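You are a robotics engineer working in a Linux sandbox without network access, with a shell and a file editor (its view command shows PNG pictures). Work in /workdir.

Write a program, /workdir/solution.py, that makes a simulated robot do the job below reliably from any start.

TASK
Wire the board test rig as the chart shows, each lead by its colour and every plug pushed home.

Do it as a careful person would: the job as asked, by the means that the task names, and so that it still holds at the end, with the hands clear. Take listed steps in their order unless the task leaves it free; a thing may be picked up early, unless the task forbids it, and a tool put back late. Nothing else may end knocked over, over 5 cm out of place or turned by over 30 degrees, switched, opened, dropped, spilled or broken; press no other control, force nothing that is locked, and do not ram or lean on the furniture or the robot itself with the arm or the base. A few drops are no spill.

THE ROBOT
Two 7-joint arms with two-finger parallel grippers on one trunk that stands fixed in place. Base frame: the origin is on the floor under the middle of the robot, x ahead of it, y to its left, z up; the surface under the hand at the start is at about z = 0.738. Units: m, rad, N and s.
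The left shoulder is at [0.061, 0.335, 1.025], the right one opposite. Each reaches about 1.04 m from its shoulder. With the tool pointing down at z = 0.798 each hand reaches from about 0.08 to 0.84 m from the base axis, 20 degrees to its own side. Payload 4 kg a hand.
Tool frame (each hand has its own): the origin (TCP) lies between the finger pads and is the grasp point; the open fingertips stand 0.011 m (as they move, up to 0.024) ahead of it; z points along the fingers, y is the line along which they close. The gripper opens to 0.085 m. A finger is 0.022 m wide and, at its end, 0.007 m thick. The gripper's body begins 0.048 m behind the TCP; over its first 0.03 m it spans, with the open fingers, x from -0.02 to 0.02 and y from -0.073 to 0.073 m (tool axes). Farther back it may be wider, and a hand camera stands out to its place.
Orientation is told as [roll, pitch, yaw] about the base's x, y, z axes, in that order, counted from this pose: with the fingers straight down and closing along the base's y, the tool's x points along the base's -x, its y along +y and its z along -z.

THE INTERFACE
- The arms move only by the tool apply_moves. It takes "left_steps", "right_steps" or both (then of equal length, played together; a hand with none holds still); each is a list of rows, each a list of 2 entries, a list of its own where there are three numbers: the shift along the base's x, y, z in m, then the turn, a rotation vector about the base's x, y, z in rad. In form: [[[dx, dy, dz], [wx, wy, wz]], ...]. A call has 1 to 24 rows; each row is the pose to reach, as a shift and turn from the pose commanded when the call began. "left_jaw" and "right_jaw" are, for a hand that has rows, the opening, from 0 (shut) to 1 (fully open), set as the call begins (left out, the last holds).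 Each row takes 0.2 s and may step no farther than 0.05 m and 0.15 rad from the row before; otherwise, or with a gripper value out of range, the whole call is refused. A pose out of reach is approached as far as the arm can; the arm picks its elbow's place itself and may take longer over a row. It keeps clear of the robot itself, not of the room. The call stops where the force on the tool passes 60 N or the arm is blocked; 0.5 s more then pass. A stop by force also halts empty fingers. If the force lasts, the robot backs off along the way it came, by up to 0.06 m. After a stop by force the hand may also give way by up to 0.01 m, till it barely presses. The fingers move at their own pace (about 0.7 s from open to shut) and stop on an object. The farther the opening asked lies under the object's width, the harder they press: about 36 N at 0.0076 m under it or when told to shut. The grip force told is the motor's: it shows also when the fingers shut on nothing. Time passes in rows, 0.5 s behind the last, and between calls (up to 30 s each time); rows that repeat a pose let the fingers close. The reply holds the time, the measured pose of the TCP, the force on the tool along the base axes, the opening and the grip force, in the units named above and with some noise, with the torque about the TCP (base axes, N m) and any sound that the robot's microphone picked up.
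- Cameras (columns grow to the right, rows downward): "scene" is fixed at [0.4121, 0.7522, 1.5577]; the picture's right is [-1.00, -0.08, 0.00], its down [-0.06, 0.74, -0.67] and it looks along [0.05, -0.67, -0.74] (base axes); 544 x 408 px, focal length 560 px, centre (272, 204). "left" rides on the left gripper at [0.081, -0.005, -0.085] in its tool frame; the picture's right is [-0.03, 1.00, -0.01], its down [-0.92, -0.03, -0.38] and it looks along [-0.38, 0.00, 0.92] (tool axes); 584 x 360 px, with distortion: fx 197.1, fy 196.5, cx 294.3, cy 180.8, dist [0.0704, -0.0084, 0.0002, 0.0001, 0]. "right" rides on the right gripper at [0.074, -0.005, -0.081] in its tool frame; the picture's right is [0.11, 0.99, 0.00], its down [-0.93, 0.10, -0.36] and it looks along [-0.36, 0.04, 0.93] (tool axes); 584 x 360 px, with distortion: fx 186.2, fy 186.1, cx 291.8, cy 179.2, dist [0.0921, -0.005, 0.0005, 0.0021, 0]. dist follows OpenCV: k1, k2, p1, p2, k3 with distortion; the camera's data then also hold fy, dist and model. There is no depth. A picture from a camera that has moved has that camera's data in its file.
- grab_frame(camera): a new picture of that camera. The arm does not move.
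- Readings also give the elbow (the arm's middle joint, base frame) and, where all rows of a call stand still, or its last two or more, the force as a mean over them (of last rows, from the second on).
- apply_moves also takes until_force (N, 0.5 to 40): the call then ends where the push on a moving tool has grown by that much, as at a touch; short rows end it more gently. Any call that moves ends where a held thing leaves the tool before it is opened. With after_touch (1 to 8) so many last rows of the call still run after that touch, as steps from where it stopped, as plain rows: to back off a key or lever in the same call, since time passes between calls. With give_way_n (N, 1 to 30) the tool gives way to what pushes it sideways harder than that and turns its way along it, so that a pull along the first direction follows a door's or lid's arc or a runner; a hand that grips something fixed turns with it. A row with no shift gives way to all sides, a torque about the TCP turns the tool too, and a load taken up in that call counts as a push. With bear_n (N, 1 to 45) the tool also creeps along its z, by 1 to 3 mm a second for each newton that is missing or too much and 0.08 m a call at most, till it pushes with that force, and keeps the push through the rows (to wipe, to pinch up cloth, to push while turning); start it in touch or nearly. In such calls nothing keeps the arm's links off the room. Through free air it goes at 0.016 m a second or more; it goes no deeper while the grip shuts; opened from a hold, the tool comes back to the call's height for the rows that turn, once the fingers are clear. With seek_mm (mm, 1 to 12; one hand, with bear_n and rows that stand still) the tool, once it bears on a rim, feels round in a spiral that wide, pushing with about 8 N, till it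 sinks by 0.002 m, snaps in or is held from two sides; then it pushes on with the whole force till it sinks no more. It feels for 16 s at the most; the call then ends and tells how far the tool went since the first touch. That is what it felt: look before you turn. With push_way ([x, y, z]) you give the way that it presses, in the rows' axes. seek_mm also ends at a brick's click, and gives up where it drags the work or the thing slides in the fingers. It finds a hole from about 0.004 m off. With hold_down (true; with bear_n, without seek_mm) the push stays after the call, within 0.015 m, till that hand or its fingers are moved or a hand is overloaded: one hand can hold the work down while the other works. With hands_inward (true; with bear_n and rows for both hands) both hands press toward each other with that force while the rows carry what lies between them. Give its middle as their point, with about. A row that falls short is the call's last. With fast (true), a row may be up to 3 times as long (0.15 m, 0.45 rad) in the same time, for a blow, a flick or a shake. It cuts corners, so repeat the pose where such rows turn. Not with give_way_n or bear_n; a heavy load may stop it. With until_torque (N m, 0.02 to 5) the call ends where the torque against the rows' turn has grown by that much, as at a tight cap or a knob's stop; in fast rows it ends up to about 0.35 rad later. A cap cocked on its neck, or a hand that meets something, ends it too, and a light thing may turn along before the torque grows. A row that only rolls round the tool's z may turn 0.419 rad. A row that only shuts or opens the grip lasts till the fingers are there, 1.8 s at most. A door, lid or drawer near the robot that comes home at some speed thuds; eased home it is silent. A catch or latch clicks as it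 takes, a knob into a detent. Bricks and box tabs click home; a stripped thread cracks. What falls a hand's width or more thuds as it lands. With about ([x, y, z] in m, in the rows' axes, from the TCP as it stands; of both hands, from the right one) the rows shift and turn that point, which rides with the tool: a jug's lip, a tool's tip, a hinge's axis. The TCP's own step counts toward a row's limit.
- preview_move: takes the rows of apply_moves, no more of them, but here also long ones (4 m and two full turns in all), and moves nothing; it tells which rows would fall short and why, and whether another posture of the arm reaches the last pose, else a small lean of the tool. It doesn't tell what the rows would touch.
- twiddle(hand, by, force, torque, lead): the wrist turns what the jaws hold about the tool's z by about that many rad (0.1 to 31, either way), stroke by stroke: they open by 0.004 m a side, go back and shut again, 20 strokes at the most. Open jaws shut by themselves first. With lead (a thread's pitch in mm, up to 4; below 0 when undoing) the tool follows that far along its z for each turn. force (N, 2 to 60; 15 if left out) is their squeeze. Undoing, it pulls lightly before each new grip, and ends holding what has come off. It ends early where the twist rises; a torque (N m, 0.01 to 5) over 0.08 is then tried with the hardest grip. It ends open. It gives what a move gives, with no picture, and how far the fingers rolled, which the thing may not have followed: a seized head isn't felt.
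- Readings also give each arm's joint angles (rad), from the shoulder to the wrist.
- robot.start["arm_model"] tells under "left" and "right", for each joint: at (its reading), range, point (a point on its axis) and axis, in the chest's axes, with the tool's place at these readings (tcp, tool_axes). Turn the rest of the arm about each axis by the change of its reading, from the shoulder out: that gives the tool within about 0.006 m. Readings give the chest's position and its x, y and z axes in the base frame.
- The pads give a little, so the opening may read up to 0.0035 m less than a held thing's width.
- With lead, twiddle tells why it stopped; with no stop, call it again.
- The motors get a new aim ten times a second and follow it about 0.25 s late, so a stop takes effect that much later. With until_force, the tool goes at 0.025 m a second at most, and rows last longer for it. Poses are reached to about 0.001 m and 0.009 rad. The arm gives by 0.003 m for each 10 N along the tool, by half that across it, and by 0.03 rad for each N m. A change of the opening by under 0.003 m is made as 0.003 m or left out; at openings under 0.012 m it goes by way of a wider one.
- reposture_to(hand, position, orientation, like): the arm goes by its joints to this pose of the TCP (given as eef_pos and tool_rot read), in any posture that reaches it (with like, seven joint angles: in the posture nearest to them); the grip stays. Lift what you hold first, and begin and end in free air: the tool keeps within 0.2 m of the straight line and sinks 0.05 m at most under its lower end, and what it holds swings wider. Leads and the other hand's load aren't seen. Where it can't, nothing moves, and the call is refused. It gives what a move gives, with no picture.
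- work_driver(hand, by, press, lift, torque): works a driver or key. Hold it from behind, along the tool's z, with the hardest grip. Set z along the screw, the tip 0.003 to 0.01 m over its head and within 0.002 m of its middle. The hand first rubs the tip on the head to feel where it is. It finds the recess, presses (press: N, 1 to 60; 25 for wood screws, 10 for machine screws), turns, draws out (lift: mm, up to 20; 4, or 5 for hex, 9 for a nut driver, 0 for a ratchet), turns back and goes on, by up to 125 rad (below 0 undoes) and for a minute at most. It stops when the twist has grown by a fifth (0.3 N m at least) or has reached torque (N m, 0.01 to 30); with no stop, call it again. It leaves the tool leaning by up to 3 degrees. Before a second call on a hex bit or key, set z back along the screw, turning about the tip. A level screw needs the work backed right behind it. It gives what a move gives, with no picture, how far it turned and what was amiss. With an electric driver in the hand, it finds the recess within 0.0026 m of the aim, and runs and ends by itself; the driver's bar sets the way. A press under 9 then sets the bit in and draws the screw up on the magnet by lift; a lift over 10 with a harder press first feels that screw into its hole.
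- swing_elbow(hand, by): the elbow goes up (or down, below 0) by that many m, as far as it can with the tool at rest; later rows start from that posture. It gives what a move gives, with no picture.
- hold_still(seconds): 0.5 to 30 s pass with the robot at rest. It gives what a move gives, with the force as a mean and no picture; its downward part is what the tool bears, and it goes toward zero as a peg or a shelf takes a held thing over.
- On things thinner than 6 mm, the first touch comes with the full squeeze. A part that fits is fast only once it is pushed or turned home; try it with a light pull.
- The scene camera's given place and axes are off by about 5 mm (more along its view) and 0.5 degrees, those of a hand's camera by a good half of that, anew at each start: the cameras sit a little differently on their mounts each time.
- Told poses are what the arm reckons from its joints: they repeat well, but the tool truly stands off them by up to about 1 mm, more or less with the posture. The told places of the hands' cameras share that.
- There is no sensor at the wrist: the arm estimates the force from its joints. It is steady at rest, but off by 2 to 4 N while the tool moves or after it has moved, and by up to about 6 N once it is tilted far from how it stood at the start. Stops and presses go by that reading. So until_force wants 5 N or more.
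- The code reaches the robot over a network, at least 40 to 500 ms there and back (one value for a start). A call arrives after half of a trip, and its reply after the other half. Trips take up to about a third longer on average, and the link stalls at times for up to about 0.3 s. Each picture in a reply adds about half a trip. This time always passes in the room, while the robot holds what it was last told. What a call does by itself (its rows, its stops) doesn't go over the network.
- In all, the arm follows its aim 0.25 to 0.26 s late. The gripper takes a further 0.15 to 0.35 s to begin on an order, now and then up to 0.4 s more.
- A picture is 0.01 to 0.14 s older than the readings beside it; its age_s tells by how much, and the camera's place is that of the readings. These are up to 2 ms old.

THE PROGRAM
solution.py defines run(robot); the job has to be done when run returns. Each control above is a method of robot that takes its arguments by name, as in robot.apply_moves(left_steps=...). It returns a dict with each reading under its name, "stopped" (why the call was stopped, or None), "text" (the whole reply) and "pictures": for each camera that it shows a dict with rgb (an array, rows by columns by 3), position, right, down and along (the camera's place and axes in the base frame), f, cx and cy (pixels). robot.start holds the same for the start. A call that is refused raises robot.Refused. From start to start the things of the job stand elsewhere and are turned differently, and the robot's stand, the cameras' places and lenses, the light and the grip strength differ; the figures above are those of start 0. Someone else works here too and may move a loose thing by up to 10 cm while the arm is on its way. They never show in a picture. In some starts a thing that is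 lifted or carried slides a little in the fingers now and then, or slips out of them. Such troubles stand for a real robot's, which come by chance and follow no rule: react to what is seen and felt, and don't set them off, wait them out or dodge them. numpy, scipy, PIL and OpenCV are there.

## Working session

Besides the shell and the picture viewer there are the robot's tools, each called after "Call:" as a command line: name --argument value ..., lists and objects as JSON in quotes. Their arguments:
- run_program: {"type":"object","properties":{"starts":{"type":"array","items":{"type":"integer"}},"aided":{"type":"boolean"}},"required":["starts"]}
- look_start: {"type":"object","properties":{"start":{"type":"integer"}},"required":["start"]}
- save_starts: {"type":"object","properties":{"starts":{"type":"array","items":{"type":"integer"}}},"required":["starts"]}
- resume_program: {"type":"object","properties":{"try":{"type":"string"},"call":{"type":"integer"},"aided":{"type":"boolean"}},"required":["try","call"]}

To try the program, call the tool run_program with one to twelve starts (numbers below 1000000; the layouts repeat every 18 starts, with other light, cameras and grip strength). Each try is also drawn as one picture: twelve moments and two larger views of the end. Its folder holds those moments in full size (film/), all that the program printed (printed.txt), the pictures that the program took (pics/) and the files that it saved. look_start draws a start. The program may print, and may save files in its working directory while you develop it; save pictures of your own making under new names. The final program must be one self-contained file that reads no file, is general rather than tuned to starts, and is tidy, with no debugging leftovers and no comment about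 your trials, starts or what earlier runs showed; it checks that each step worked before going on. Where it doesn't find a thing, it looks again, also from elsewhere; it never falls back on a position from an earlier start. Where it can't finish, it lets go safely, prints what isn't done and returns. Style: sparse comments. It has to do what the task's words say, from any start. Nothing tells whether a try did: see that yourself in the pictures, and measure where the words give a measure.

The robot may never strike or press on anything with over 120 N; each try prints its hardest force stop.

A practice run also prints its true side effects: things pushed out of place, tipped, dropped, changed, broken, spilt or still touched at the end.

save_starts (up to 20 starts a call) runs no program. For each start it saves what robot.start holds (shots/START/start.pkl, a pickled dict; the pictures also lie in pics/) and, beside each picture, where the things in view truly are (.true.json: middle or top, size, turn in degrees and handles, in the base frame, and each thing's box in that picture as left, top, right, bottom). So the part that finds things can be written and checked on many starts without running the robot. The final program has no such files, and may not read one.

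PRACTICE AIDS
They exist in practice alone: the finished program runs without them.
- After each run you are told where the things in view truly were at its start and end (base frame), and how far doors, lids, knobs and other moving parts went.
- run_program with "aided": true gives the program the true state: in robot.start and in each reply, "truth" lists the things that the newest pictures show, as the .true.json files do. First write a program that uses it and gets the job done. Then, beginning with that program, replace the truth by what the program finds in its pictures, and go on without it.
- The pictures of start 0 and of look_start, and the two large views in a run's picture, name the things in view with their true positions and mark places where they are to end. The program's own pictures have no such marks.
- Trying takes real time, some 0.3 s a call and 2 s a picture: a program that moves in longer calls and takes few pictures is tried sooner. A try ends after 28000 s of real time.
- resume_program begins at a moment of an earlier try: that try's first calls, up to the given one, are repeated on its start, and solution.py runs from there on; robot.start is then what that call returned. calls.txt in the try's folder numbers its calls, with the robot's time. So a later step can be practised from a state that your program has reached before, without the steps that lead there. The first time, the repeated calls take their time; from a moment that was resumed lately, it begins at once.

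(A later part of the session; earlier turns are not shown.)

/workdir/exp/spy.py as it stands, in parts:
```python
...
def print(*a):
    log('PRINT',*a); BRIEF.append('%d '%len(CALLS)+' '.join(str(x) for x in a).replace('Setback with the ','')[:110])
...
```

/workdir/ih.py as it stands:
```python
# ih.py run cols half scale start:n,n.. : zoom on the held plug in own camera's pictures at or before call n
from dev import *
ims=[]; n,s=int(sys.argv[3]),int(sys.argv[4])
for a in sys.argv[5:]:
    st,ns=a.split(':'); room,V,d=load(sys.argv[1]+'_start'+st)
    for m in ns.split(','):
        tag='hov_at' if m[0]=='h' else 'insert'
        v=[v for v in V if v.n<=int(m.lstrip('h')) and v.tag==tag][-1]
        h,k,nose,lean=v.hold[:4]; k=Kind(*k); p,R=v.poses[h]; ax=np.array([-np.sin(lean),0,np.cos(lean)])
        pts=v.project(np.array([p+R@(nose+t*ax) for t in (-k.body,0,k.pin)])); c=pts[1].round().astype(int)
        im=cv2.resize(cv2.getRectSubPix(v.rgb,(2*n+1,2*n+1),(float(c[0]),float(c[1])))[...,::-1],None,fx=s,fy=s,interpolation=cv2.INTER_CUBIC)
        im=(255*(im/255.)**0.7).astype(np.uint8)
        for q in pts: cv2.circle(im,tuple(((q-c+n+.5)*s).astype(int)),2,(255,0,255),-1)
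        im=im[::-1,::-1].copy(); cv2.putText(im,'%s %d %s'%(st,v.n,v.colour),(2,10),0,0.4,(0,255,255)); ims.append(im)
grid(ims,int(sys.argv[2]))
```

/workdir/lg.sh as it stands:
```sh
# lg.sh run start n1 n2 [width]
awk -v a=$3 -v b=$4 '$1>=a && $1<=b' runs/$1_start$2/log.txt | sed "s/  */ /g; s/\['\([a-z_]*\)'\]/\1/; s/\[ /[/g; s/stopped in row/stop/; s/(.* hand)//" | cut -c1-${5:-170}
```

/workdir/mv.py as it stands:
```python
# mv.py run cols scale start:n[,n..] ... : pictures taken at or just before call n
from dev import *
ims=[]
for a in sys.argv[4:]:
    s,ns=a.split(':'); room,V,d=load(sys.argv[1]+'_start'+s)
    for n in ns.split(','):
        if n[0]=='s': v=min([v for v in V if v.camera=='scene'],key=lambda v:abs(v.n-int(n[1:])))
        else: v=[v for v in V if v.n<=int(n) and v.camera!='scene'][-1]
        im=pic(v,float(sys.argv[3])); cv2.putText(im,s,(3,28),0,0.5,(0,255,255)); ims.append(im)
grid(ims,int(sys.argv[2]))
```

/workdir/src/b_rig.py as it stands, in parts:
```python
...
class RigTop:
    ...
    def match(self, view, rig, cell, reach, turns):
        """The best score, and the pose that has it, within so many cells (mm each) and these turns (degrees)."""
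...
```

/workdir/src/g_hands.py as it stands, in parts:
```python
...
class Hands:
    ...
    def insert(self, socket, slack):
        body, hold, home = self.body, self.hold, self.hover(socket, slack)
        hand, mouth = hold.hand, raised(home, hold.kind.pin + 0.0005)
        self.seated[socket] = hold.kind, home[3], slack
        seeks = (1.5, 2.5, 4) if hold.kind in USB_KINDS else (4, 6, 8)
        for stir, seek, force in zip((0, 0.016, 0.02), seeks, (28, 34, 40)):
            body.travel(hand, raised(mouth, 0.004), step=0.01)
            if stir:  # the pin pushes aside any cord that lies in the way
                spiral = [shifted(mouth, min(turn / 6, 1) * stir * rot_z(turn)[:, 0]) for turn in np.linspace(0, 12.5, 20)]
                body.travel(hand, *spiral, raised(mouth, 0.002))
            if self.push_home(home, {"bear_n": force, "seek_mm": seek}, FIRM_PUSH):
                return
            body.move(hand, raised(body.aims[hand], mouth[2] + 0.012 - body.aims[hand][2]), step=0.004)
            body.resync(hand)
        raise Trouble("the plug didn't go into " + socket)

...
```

```bash
cd /workdir && python3 ih.py 038 6 28 4 73:54 74:83,153 77:55,194 84:349 72:73,102 81:54 83:62 84:430 85:55; cp tmp/a.png tmp/b.png; python3 mv.py 038 3 0.8 73:54 77:194,s276; python3 - <<'E'
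import cv2,numpy as np
a,b=cv2.imread('/workdir/tmp/a.png'),cv2.imread('/workdir/tmp/b.png'); w=min(a.shape[1],b.shape[1]); cv2.imwrite('/workdir/tmp/a.png',np.vstack([b[:,:w],a[:,:w]]))
E
```

```text
(no output)
```

View /workdir/tmp/a.png

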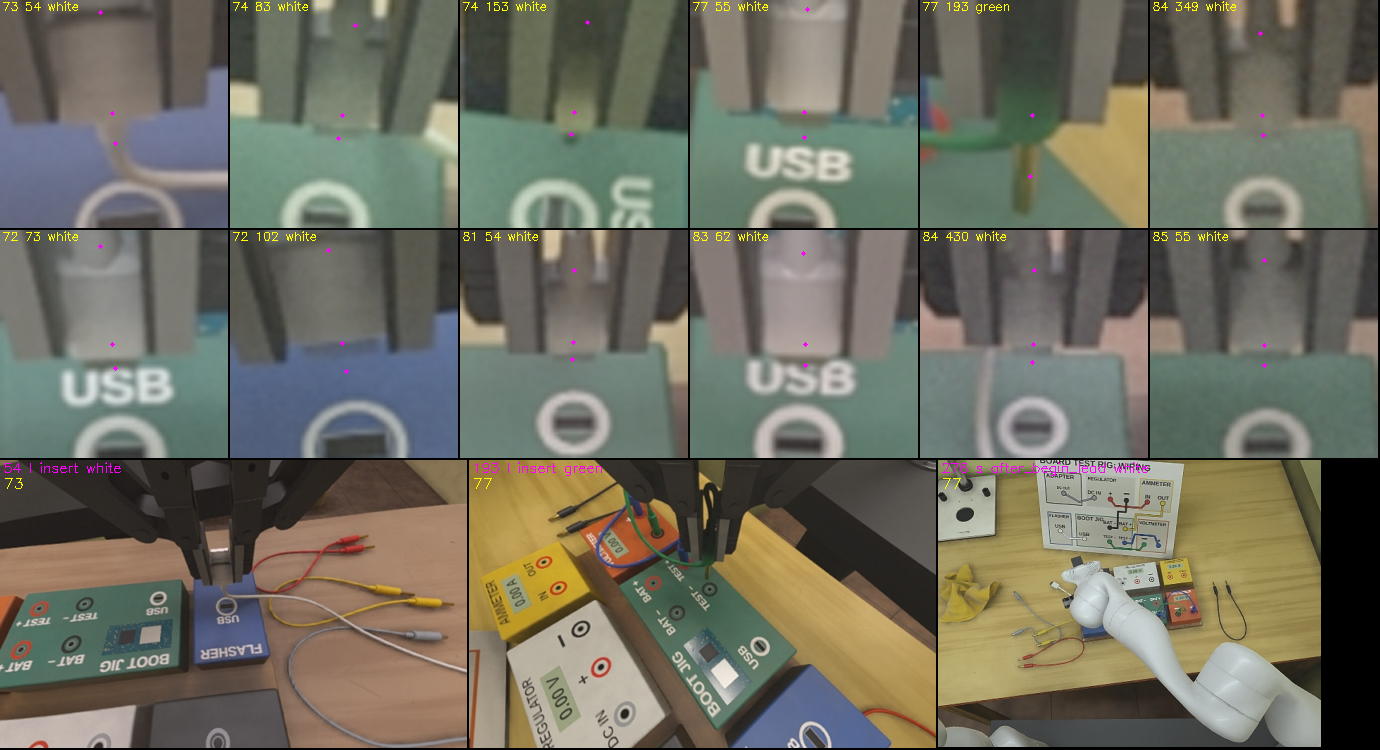

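```bash
cd /workdir && cat > to.py <<'E'
# offsets at snap in the hand's axes
import sys,glob,re,collections,numpy as np
np.set_printoptions(precision=1,suppress=True,linewidth=200)
S=collections.defaultdict(list); T=collections.Counter()
for r in sorted(glob.glob('runs/'+sys.argv[1]+'/log.txt')):
    L=open(r).read().split('\n'); sock=None
    for i,l in enumerate(L):
        m=re.match(r'\d+ \d+s +insert (.*?) \[',l)
        if m: sock=m[1]; k=0
        m=re.match(r'\d+ \d+s +push_home \[(.*?)\]',l)
        if m:
            k+=1; home=np.array(m[1].split(),float); x=re.search(r"\] (\w+) \[(.*?)\] F \[(.*?)\]",L[i+1]); e=(np.array(x[2].split(),float)-home[:3])*1000+np.array(x[3].split(),float)*[.2,.2,0]
            c,s=np.cos(home[3]),np.sin(home[3]); t=[-(c*e[0]+s*e[1]),-s*e[0]+c*e[1],e[2]]
            kind=sock if 'USB' in sock else 'barrel' if 'DC' in sock else 'banana'; ok=any('snap' in y for y in L[i+1:i+5] if 'push_home\']' in y)
            T[kind,k,ok]+=1
            if ok: S[kind,x[1]].append(t)
            if k>1 or not ok: print(r[14:16],l.split()[0],kind[:4],x[1][0],k,np.array(t),'+'*ok,end='; ')
print()
for k,v in sorted(S.items()): print(k,len(v),np.mean(v,0),np.std(v,0))
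print(sorted(T.items()))
E
python3 to.py '03[78]_*'
```

```text
58 468 barr r 1 [ 3.2 -0.9  2.6] ; 58 475 barr r 2 [-0.4  0.6 -4.9] +; 61 126 JIG  r 2 [-0.  -0.6  5.3] +; 65 60 JIG  l 2 [-1.2  0.4  4.1] +; 66 473 FLAS l 2 [ 3.4 -0.4 -0.4] +; 68 83 JIG  r 1 [ 0.6 -0.3  5.3] ; 68 90 JIG  r 2 [-0.3 -0.3  4.2] +; 73 55 FLAS l 1 [-0.7 -1.4 -0.7] ; 73 61 FLAS l 2 [-2.4  0.2 -8.3] ; 73 68 FLAS l 3 [-0.8 -3.5 -8. ] ; 74 84 JIG  r 1 [-0.7 -0.6  5.9] ; 74 89 JIG  r 2 [-0.2 -0.5  5.9] ; 74 94 JIG  r 3 [4.6 0.9 4.7] ; 74 159 JIG  r 2 [ 2.8 -0.4  0. ] +; 77 56 JIG  l 1 [-0.1 -0.8  3.7] ; 77 63 JIG  l 2 [-6.  -0.   0.6] ; 77 69 JIG  l 3 [-9.  -1.3 -2.1] ; 77 194 bana l 1 [-2.3  2.8 -6.6] ; 77 200 bana l 2 [  5.6  -4.2 -10.5] ; 77 207 bana l 3 [  4.8  -4.6 -10.8] ; 83 320 bana l 2 [-2.1 -0.4 -7.8] +; 84 350 JIG  l 1 [ 0.1 -0.6  5.7] ; 84 355 JIG  l 2 [ 0.5 -0.4  5.5] ; 84 360 JIG  l 3 [ 4.3 -1.   3.9] ; 
('FLASHER USB', 'left') 11 [ 0.4 -0.  -0.1] [1.2 0.5 4.4]
('FLASHER USB', 'right') 8 [0.1 0.2 2.3] [0.5 0.4 4.5]
('JIG USB', 'left') 7 [-0.3 -0.   4.1] [0.7 0.4 1.2]
('JIG USB', 'right') 12 [ 0.3 -0.2  3.5] [0.9 0.3 2.5]
('banana', 'left') 126 [-0.3  0.1 -0.1] [0.8 0.5 1.4]
('banana', 'right') 41 [ 0.1 -0.  -0.1] [0.9 0.4 2.2]
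('barrel', 'left') 1 [ 0.7 -0.2  5. ] [0. 0. 0.]
('barrel', 'right') 27 [-0.4 -0.1 -1.3] [0.9 0.4 1.7]
[(('FLASHER USB', 1, False), 1), (('FLASHER USB', 1, True), 18), (('FLASHER USB', 2, False), 1), (('FLASHER USB', 2, True), 1), (('FLASHER USB', 3, False), 1), (('JIG USB', 1, False), 4), (('JIG USB', 1, True), 15), (('JIG USB', 2, False), 3), (('JIG USB', 2, True), 4), (('JIG USB', 3, False), 3), (('banana', 1, False), 1), (('banana', 1, True), 166), (('banana', 2, False), 1), (('banana', 2, True), 1), (('banana', 3, False), 1), (('barrel', 1, False), 1), (('barrel', 1, True), 27), (('barrel', 2, True), 1)]
```

```bash
cd /workdir && sed -i 's/seeks = (1.5, 2.5, 4)/seeks = (1.5, 3.5, 5)/' src/g_hands.py; bash lg.sh 038 73 168 286 110 | grep -E "close_view|drag |fetch_near|pick l|pick r|insert" | grep -v " F \[" ; python3 mv.py 038 4 0.65 73:178,185,190,215,222,256,265,272
```

```text
174 490s fetch_near [0.5411 -0.2885 0.7438] yellow
176 495s close_view right yellow/cord3 [0.5521 -0.262 0.7455] hd-90 s0.83 
178 499s drag right yellow/cord3 [0.5515 -0.2464 0.7455] hd-90 s0.85 
186 513s close_view right yellow/cord3 [0.5533 -0.2181 0.7455] hd-90 s0.82 
188 517s drag right yellow/cord3 [0.5537 -0.2123 0.7455] hd-90 s0.83 
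196 531s close_view right yellow/banana10 [0.5811 -0.246 0.7486] hd-83 s0.93 
198 534s pick right yellow/banana10 [0.5814 -0.2459 0.7486] hd-83 s0.90 0.0236 [0.5276 -0.0845 0.7938]
210 559s insert BAT + [-0.068 -0.0422 0.11 ]
223 580s close_view left white/wide16 [0.5699 0.4453 0.748 ] hd-140 s0.81 
226 598s pick left white/wide16 [0.5714 0.4455 0.748 ] hd-140 s0.82 0.03 
241 646s insert FLASHER USB [-0.002 0.04 0.035]
253 681s fetch_near [0.4502 0.448 0.7438] white
256 688s close_view left white/slim6 [0.4648 0.3703 0.7498] hd63 s0.73 
260 699s close_view left white/cord3 [0.4481 0.3298 0.7455] hd75 s0.86 
262 704s drag left white/cord3 [0.4473 0.3388 0.7455] hd75 s0.86 
270 719s close_view left white/cord3 [0.4271 0.4269 0.7455] hd53 s0.84 
272 726s drag left white/cord3 [0.4268 0.4256 0.7455] hd53 s0.85 
```

View /workdir/tmp/a.png

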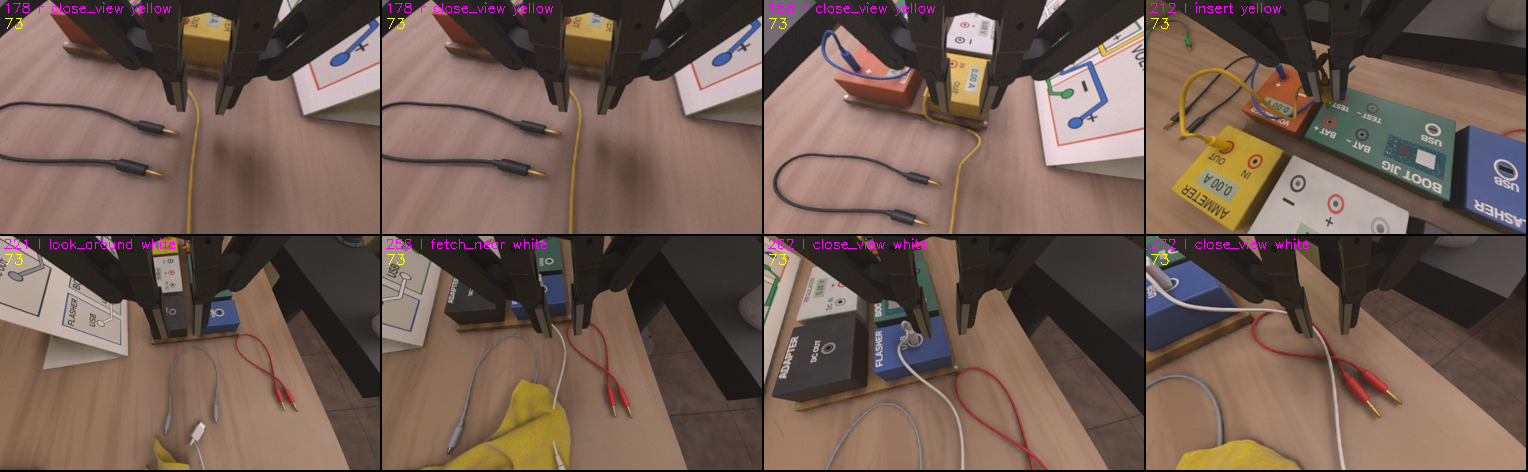

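```bash
cd /workdir && python3 mv.py 038 4 0.75 73:s1,s80,s217,s253; bash lg.sh 038 73 226 241 120 | grep " F \["
```

```text
229 603s pick left [0.5602 0.4358 0.7675] F [-0.9 1.3 1.1] w 0.018 
236 633s hand_over right [0.4845 0.0628 1.2219] F [2.4 3.1 -0.7] w 0.0087 
237 634s hand_over left [0.5037 0.0873 1.1934] F [-2.9 0.1 1. ] w 0.0159 stop 1 : the held thing left the tool; the comm
```

View /workdir/tmp/a.png

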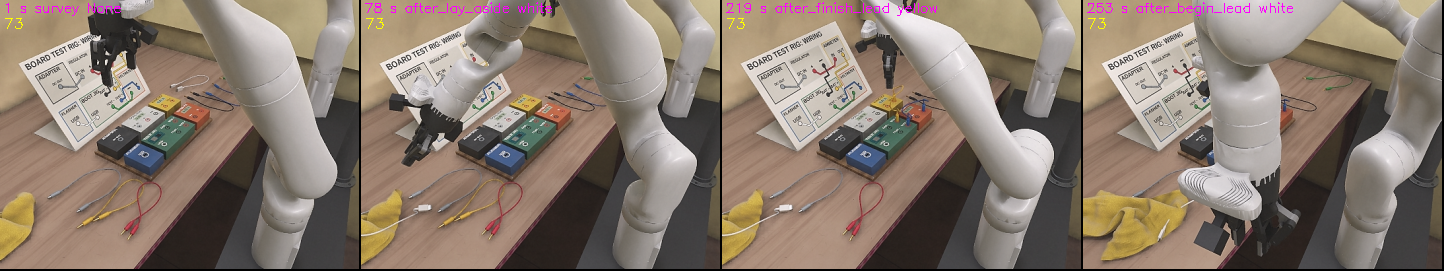

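```bash
cd /workdir && wc -l src/* && cat b.sh
```

```text
   117 src/a_geom.py
   205 src/b_rig.py
   125 src/b_room.py
    69 src/c_arm.py
   365 src/d_motion.py
   226 src/e_plugs.py
    93 src/f_survey.py
   429 src/g_hands.py
   282 src/h_job.py
  1911 total
./build.sh src/a_geom.py src/b_rig.py src/b_room.py src/c_arm.py src/d_motion.py src/e_plugs.py src/f_survey.py src/g_hands.py src/h_job.py "$@"
```

```bash
cd /workdir && cat src/h_job*
```

```text
from g_hands import *

# Leads whose loops can hang off the rig's edges come first. The adapter stays free for long, to hold the rig by.
ORDER = {"white": 0, "green": 0.03, "blue": 0.06, "black": 0.09, "red": 0.12, "yellow": 0.15, "grey": 0.6}
MOST_SETBACKS = 8
VANTAGES = ((0.03, 0.34), (0.0, 0.46), (0.13, 0.26), (-0.08, 0.26))  # places beside the rig, in the bench's axes


class Job:
    def __init__(self, body, wiring):
        self.body, self.room, self.hands, self.wiring = body, body.room, Hands(body), wiring
        self.grounds, self.loose_ends, self.tried, self.bad_spots = [], {}, defaultdict(list), defaultdict(list)
        self.colour, self.setbacks = None, dict.fromkeys(wiring, 0)

    def free_sockets(self, colour):
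        return [name for name in self.wiring[colour] if name not in self.room.filled]

    def anchor(self, colour):
        """The socket that already holds one end of this lead, if any."""
        return next((name for name in self.wiring[colour] if name in self.room.filled), None)

    def open_leads(self):
        return [colour for colour in ORDER if self.free_sockets(colour) and self.setbacks[colour] < MOST_SETBACKS]

    def side_of(self, point):
        return "left" if self.room.rig.local(point)[1] > 0 else "right"

    def look_down(self, point, distance):
        hand = self.side_of(point)
        park(self.body, other(hand), point)
        yaws = np.degrees(GIVING_YAW[hand] + self.room.bench.yaw) + np.array([0, 30, -30, 90, -90, 180])
        return Ground(self.body.look_at(hand, at_height(point, self.room.rig.table), distance, yaws, [5, -10, 25, 45], 0.12), self.room)

    def look_around(self, turn):
        """Looks at the bench on both sides of the rig, from elsewhere at each turn."""
        x, y = VANTAGES[turn]
        grounds = [self.look_down(self.room.rig.centre + self.room.bench.axes @ [x, SIDES[side] * y, 0], 0.32)
                   for side in sorted(HANDS, key=lambda hand: self.body.aims[hand][2])]
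        self.grounds = self.grounds[:2 * turn] + grounds
        return grounds

    def places(self, grounds, colour=None):
        """Places on the bench where a plug can be picked up again, and what speaks against each; this colour is no hindrance."""
        room = self.room
        grid = plane_grid(at_height(room.rig.centre, room.rig.table), 0.3, 0.55, 0.002, room.bench.yaw)
        taken, hidden = zip(*[clutter(ground, grid, set(ORDER) - {colour}) for ground in grounds])
        crowding = spread(30.0 * np.any(taken, 0) + 4 * np.all(hidden, 0), 41)[::10, ::10].ravel()
        places = grid[::10, ::10].reshape(-1, 3)
        reach = np.where(room.rig.local(places)[:, 1] > 0, *[self.body.span(hand, places) for hand in HANDS])
        margin = np.minimum.reduce([room.on_bench(places), room.from_board(places) - 0.03,
                                    room.distance(places + 0.15 * UP) - 0.04, 0.75 - reach])
        costs = crowding + [20, 10, 15] @ np.maximum([0.11 - margin, 0.26 - room.bench.local(places)[:, 1], 0.4 - reach], 0)
        return places[margin > 0.06], costs[margin > 0.06]

    def spots(self, colour, sockets, hand=None):
        """The best places for the loose end of a lead that a hand takes to one of these sockets, as (cost, socket, place)."""
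        room, (places, costs), found = self.room, self.places(self.grounds, colour), []
        for place in self.bad_spots[colour]:
            costs += np.exp(-np.linalg.norm((places - place)[:, :2], axis=1) ** 2 / 0.04 ** 2)
        if hand:
            costs += 80 * np.maximum(self.body.span(hand, places) - 0.78, 0) ** 2
        for socket in sockets:
            foot = at_height(room.rig.socket(socket), room.rig.table)
            length = np.linalg.norm(places - foot, axis=1)
            totals = costs + 6 * length * np.mean(room.from_board(np.linspace(foot, places, 20)) < 0, 0) + 5 * (0.27 - length)
            found += [(totals[i], socket, places[i]) for i in np.flatnonzero((0.17 < length) & (length < 0.27))]
        if not found:
            raise Trouble("there is no room for the lead's loose end")
        found.sort(key=lambda spot: spot[0])
        best = found[:1]
        for spot in found:
            if (spot[1] == best[0][1] and self.side_of(spot[2]) == self.side_of(best[0][2])
                    and all(np.linalg.norm(spot[2] - kept[2]) > 0.035 for kept in best)):
                best.append(spot)
        return best[:15]

    def lines(self):
        """The best stretches of bench for a whole lead, as (cost, first place, last place)."""
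        (places, costs), found = self.places(self.grounds, self.colour), []
        for place, cost in zip(places[::2], costs[::2]):
            totals = costs + 30 * np.abs(np.linalg.norm(places - place, axis=1) - 0.16)
            away = np.linalg.norm((place - self.loose_ends[self.colour])[:2])
            found.append((cost + totals.min() + 3 * away, places[totals.argmin()], place))
        return sorted(found, key=lambda line: line[0])[:60]

    def shifts(self, ground, cord, end):
        """The best (cost, shift) pairs for the end of a lead that lies badly."""
        socket = self.anchor(cord.colour)
        places, costs = self.places([ground], socket and cord.colour)
        shifts = (places - end) * [1, 1, 0]
        costs += 20 * np.abs(np.linalg.norm(shifts, axis=1) - 0.07) + 12 * np.maximum(shifts @ cord.axis, 0)
        costs += 30 * clutter(ground, cord.centre + np.linspace(0.15, 1, 30)[:, None, None] * shifts, ORDER)[0].mean(0)
        if socket:
            costs += 60 * np.maximum(np.linalg.norm(places - self.room.rig.socket(socket), axis=1) - 0.24, 0)
        return [(costs[i], shifts[i]) for i in np.argsort(costs)[:12]]

    def move_aside(self, ground, colour):
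        """Moves a lead to where there is more room, by its cord and if possible just behind a plug; tells the place."""
        plugs, options = find_plugs(ground, [colour])[:len(self.free_sockets(colour))], []
        guesses = [plug._replace(kind=CORD, centre=plug.centre - 0.04 * plug.axis, score=0.5) for plug in plugs]
        for cord in find_cords(ground, colour) + guesses:
            way = min((nose_of(plug) - cord.centre for plug in plugs), key=np.linalg.norm,
                      default=0.02 * unit(cord.centre - self.room.rig.centre))
            if np.linalg.norm(way) > 0.045 if plugs else self.setbacks[colour]:
                options.append((4 * np.linalg.norm(way) - cord.score, cord._replace(axis=cord.axis * np.copysign(1, cord.axis @ way)), way))
        for _, cord, way in sorted(options, key=lambda option: option[0] + 0.2 * self.tries(option[1]))[:6]:
            hand, shifts = self.side_of(cord.centre), self.shifts(ground, cord, cord.centre + way)
            view = self.hands.close_view(hand, cord, partial(self.hands.ways_aside, shifts))
            pieces = [piece for piece in find_cords(view, colour) if np.linalg.norm(piece.centre - cord.centre) < 0.035
                      and all(np.linalg.norm(piece.centre - plug.centre) > 0.033 for plug in plugs)] if view else []
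            if pieces:
                piece = min(pieces, key=lambda piece: np.linalg.norm(piece.centre - cord.centre))
                self.note(cord)
                return cord.centre + way + self.hands.drag(hand, piece._replace(axis=piece.axis * np.sign(piece.axis @ cord.axis)), shifts)
        return None

    def note(self, plug):
        self.colour, self.loose_ends[plug.colour] = plug.colour, plug.centre
        self.tried[plug.colour].append(plug.centre)

    def tries(self, plug):
        return sum(np.linalg.norm(plug.centre - place) < 0.01 for place in self.tried[plug.colour])

    def take_plug(self, grounds, costs):
        """Takes a plug that lies free, of one of the colours that costs are given for; each setback makes it less choosy."""
        options = []
        for ground in grounds:
            for plug in find_plugs(ground, list(costs)):
                crowding, tries, setbacks = finger_room(ground, plug)[0], self.tries(plug), self.setbacks[plug.colour]
                if crowding < 0.12 + 0.02 * setbacks and tries < 2 + setbacks // 3:
                    options.append((costs[plug.colour] + 2 * crowding + 0.2 * tries - plug.score - 0.05 * (plug.kind.name == "wide"), plug))
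        for _, plug in sorted(options, key=lambda option: option[0])[:6]:
            hand, socket = self.side_of(plug.centre), self.anchor(plug.colour)
            anchor = socket and self.room.rig.socket(socket)
            view = self.hands.close_view(hand, plug, partial(self.hands.ways_up, anchor))
            if view:
                self.note(plug)
                plug = refit(view, plug, 0.008, [plug.colour])
                crowding, opening = finger_room(view, plug)
                if plug.score > 0.6 and crowding < 0.055 + 0.02 * (self.setbacks[plug.colour] // 2):
                    self.hands.pick(hand, plug, opening, anchor)
                    return True
        return False

    def fetch_near(self, place, colour):
        """Takes a plug from near this place, after moving its lead aside if need be."""
        for moves_left in (2, 1, 0):
            ground = self.look_down(place + 0.03 * unit(self.room.rig.centre - place), 0.24)
            if self.take_plug([ground], {colour: 0}):
                return True
            place = self.move_aside(ground, colour) if moves_left else None
            if place is None:
                return False

    def fetch(self, colours):
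        """Searches the bench for a plug of one of these colours and takes it."""
        for turn in range(len(VANTAGES)):
            grounds = self.look_around(turn)
            costs = {colour: 0.15 * self.spots(colour, self.wiring[colour])[0][0] + ORDER[colour] + 0.05 * self.setbacks[colour]
                     for colour in colours}
            if self.take_plug(grounds, costs):
                return True
            for colour in sorted(costs, key=costs.get):
                traces = [plug for ground in grounds for plug in find_plugs(ground, [colour])]
                traces = traces or [cord for ground in grounds for cord in find_cords(ground, colour)]
                if traces and self.fetch_near(max(traces, key=lambda trace: trace.score).centre, colour):
                    return True
        return False

    def plug_in(self, socket, slack):
        self.hands.insert(socket, slack)
        self.room.filled[socket] = self.colour
        self.hands.leave_plug(socket)
        if self.hands.count_seated() < len(self.room.filled):
            raise Trouble("a plug was heard coming out")

    def toward(self, socket, place):
        return 0.04 * unit(at_height(place - self.room.rig.socket(socket), 0)) + 0.035 * UP

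    def seat_first(self, spots):
        socket = spots[0][1]
        self.loose_ends[self.colour] = place = self.hands.lay_out(spots)
        self.plug_in(socket, self.toward(socket, place))

    def begin_lead(self):
        if not self.fetch(self.open_leads()):
            raise Trouble("no plug can be taken")
        sockets, hold = self.wiring[self.colour], self.hands.hold
        spots = self.spots(self.colour, {"wide": sockets[:1], "slim": sockets[1:]}.get(hold.kind.name, sockets), other(hold.hand))
        _, socket, place = spots[0]
        self.hands.hand_over(socket, self.toward(socket, place), spot=place)
        self.seat_first(spots)

    def slack_side(self, first, second):
        """The side of the line between two sockets where a loop of cord covers the fewest empty ones."""
        rig = self.room.rig
        side, middle = unit(np.cross(UP, rig.socket(second) - rig.socket(first))), (rig.socket(first) + rig.socket(second)) / 2
        empty = np.array([rig.socket(name) for name in SOCKETS if name not in self.room.filled]) - middle
        return min((side, -side), key=lambda way: np.exp(-np.linalg.norm(empty - 0.07 * way, axis=1) ** 2 / 0.08 ** 2).sum())

    def finish_lead(self):
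        colour, place = self.colour, self.loose_ends[self.colour]
        anchor, (socket,) = self.anchor(colour), self.free_sockets(colour)
        if not (self.fetch_near(place, colour) or self.take_plug(self.look_around(0), {colour: 0})):
            self.bad_spots[colour].append(place)
            self.hands.unplug(anchor)
            self.seat_first(self.spots(colour, [anchor], self.hands.hold.hand))
            raise Trouble("its second plug had to be laid out anew")
        slack = 0.08 * self.slack_side(anchor, socket) + 0.11 * UP
        self.hands.hand_over(socket, slack, anchor=self.room.rig.socket(anchor))
        self.plug_in(socket, slack)

    def lay_aside(self):
        """Lays the lead that is in hand where it can be taken up afresh."""
        hand, anchor = self.hands.hold.hand, self.anchor(self.colour)
        park(self.body, other(hand), self.loose_ends[self.colour])
        if anchor:
            self.hands.put_down([(cost, place, place) for cost, _, place in self.spots(self.colour, [anchor], hand)], 0.17)
        else:
            self.hands.put_down(self.lines(), HANG + 0.03)
        self.loose_ends[self.colour] = self.body.aims[hand][:3]

    def clear_hands(self):
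        for hand in HANDS:
            self.hands.let_go(hand)
        for hand in HANDS:
            park(self.body, hand, self.room.rig.centre)

    def check_rig(self):
        """Sees whether the rig has been moved; if a plug was heard coming out, feels for it and pushes it home again."""
        body, room, hands = self.body, self.room, self.hands
        hand = body.nearest(room.rig.centre)
        park(body, other(hand), room.rig.centre)
        yaws = np.degrees(room.rig.yaw) + np.array([180, 160, 200])
        view = body.look_at(hand, room.rig.world([-0.03, 0, 0]), 0.28, yaws, [25, 40], 0.05)
        rig = room.follow_rig(view, 0.62) or room.rig
        doubts = {name: room.rig_top.bareness(view, rig, name) + 0.2 * (colour == self.colour) + 0.1 * (i + 1 == len(room.filled))
                  for i, (name, colour) in enumerate(room.filled.items())}
        for name in sorted(doubts, key=doubts.get, reverse=True):
            if hands.count_seated() >= len(room.filled):
                break
            if hands.regrip(name) is None:
                del room.filled[name]
            else:
                hands.push_home(body.aims[hands.hold.hand], FIRM_PUSH)
                hands.leave_plug(name)

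    def attempt(self, step):
        try:
            step()
        except Trouble as trouble:
            print("Setback with the %s lead: %s." % (self.colour, trouble))
            return False
        return True

    def work(self):
        while self.open_leads():
            self.colour = max(self.open_leads(), key=lambda colour: self.anchor(colour) is not None)
            if not self.attempt(self.finish_lead if self.anchor(self.colour) else self.begin_lead):
                self.setbacks[self.colour] += 1
                if self.hands.holding():
                    self.attempt(self.lay_aside)
                self.attempt(self.clear_hands)
                self.attempt(self.check_rig)
            elif not self.open_leads():
                self.attempt(self.check_rig)
        self.attempt(self.clear_hands)


def run(robot):
    body = Body(robot, robot.start)
    wiring = survey(body)
    if wiring is None:
        print("Not done: no lead is wired, as the rig and its chart couldn't be made out.")
        return
    job = Job(body, wiring)
    job.work()
    for colour in wiring:
        if job.free_sockets(colour):
            print("Not done: the %s lead isn't in %s." % (colour, " and ".join(job.free_sockets(colour))))
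    if job.hands.count_seated() < len(job.room.filled):
        print("Not done: a plug that was heard coming out isn't home again.")
```

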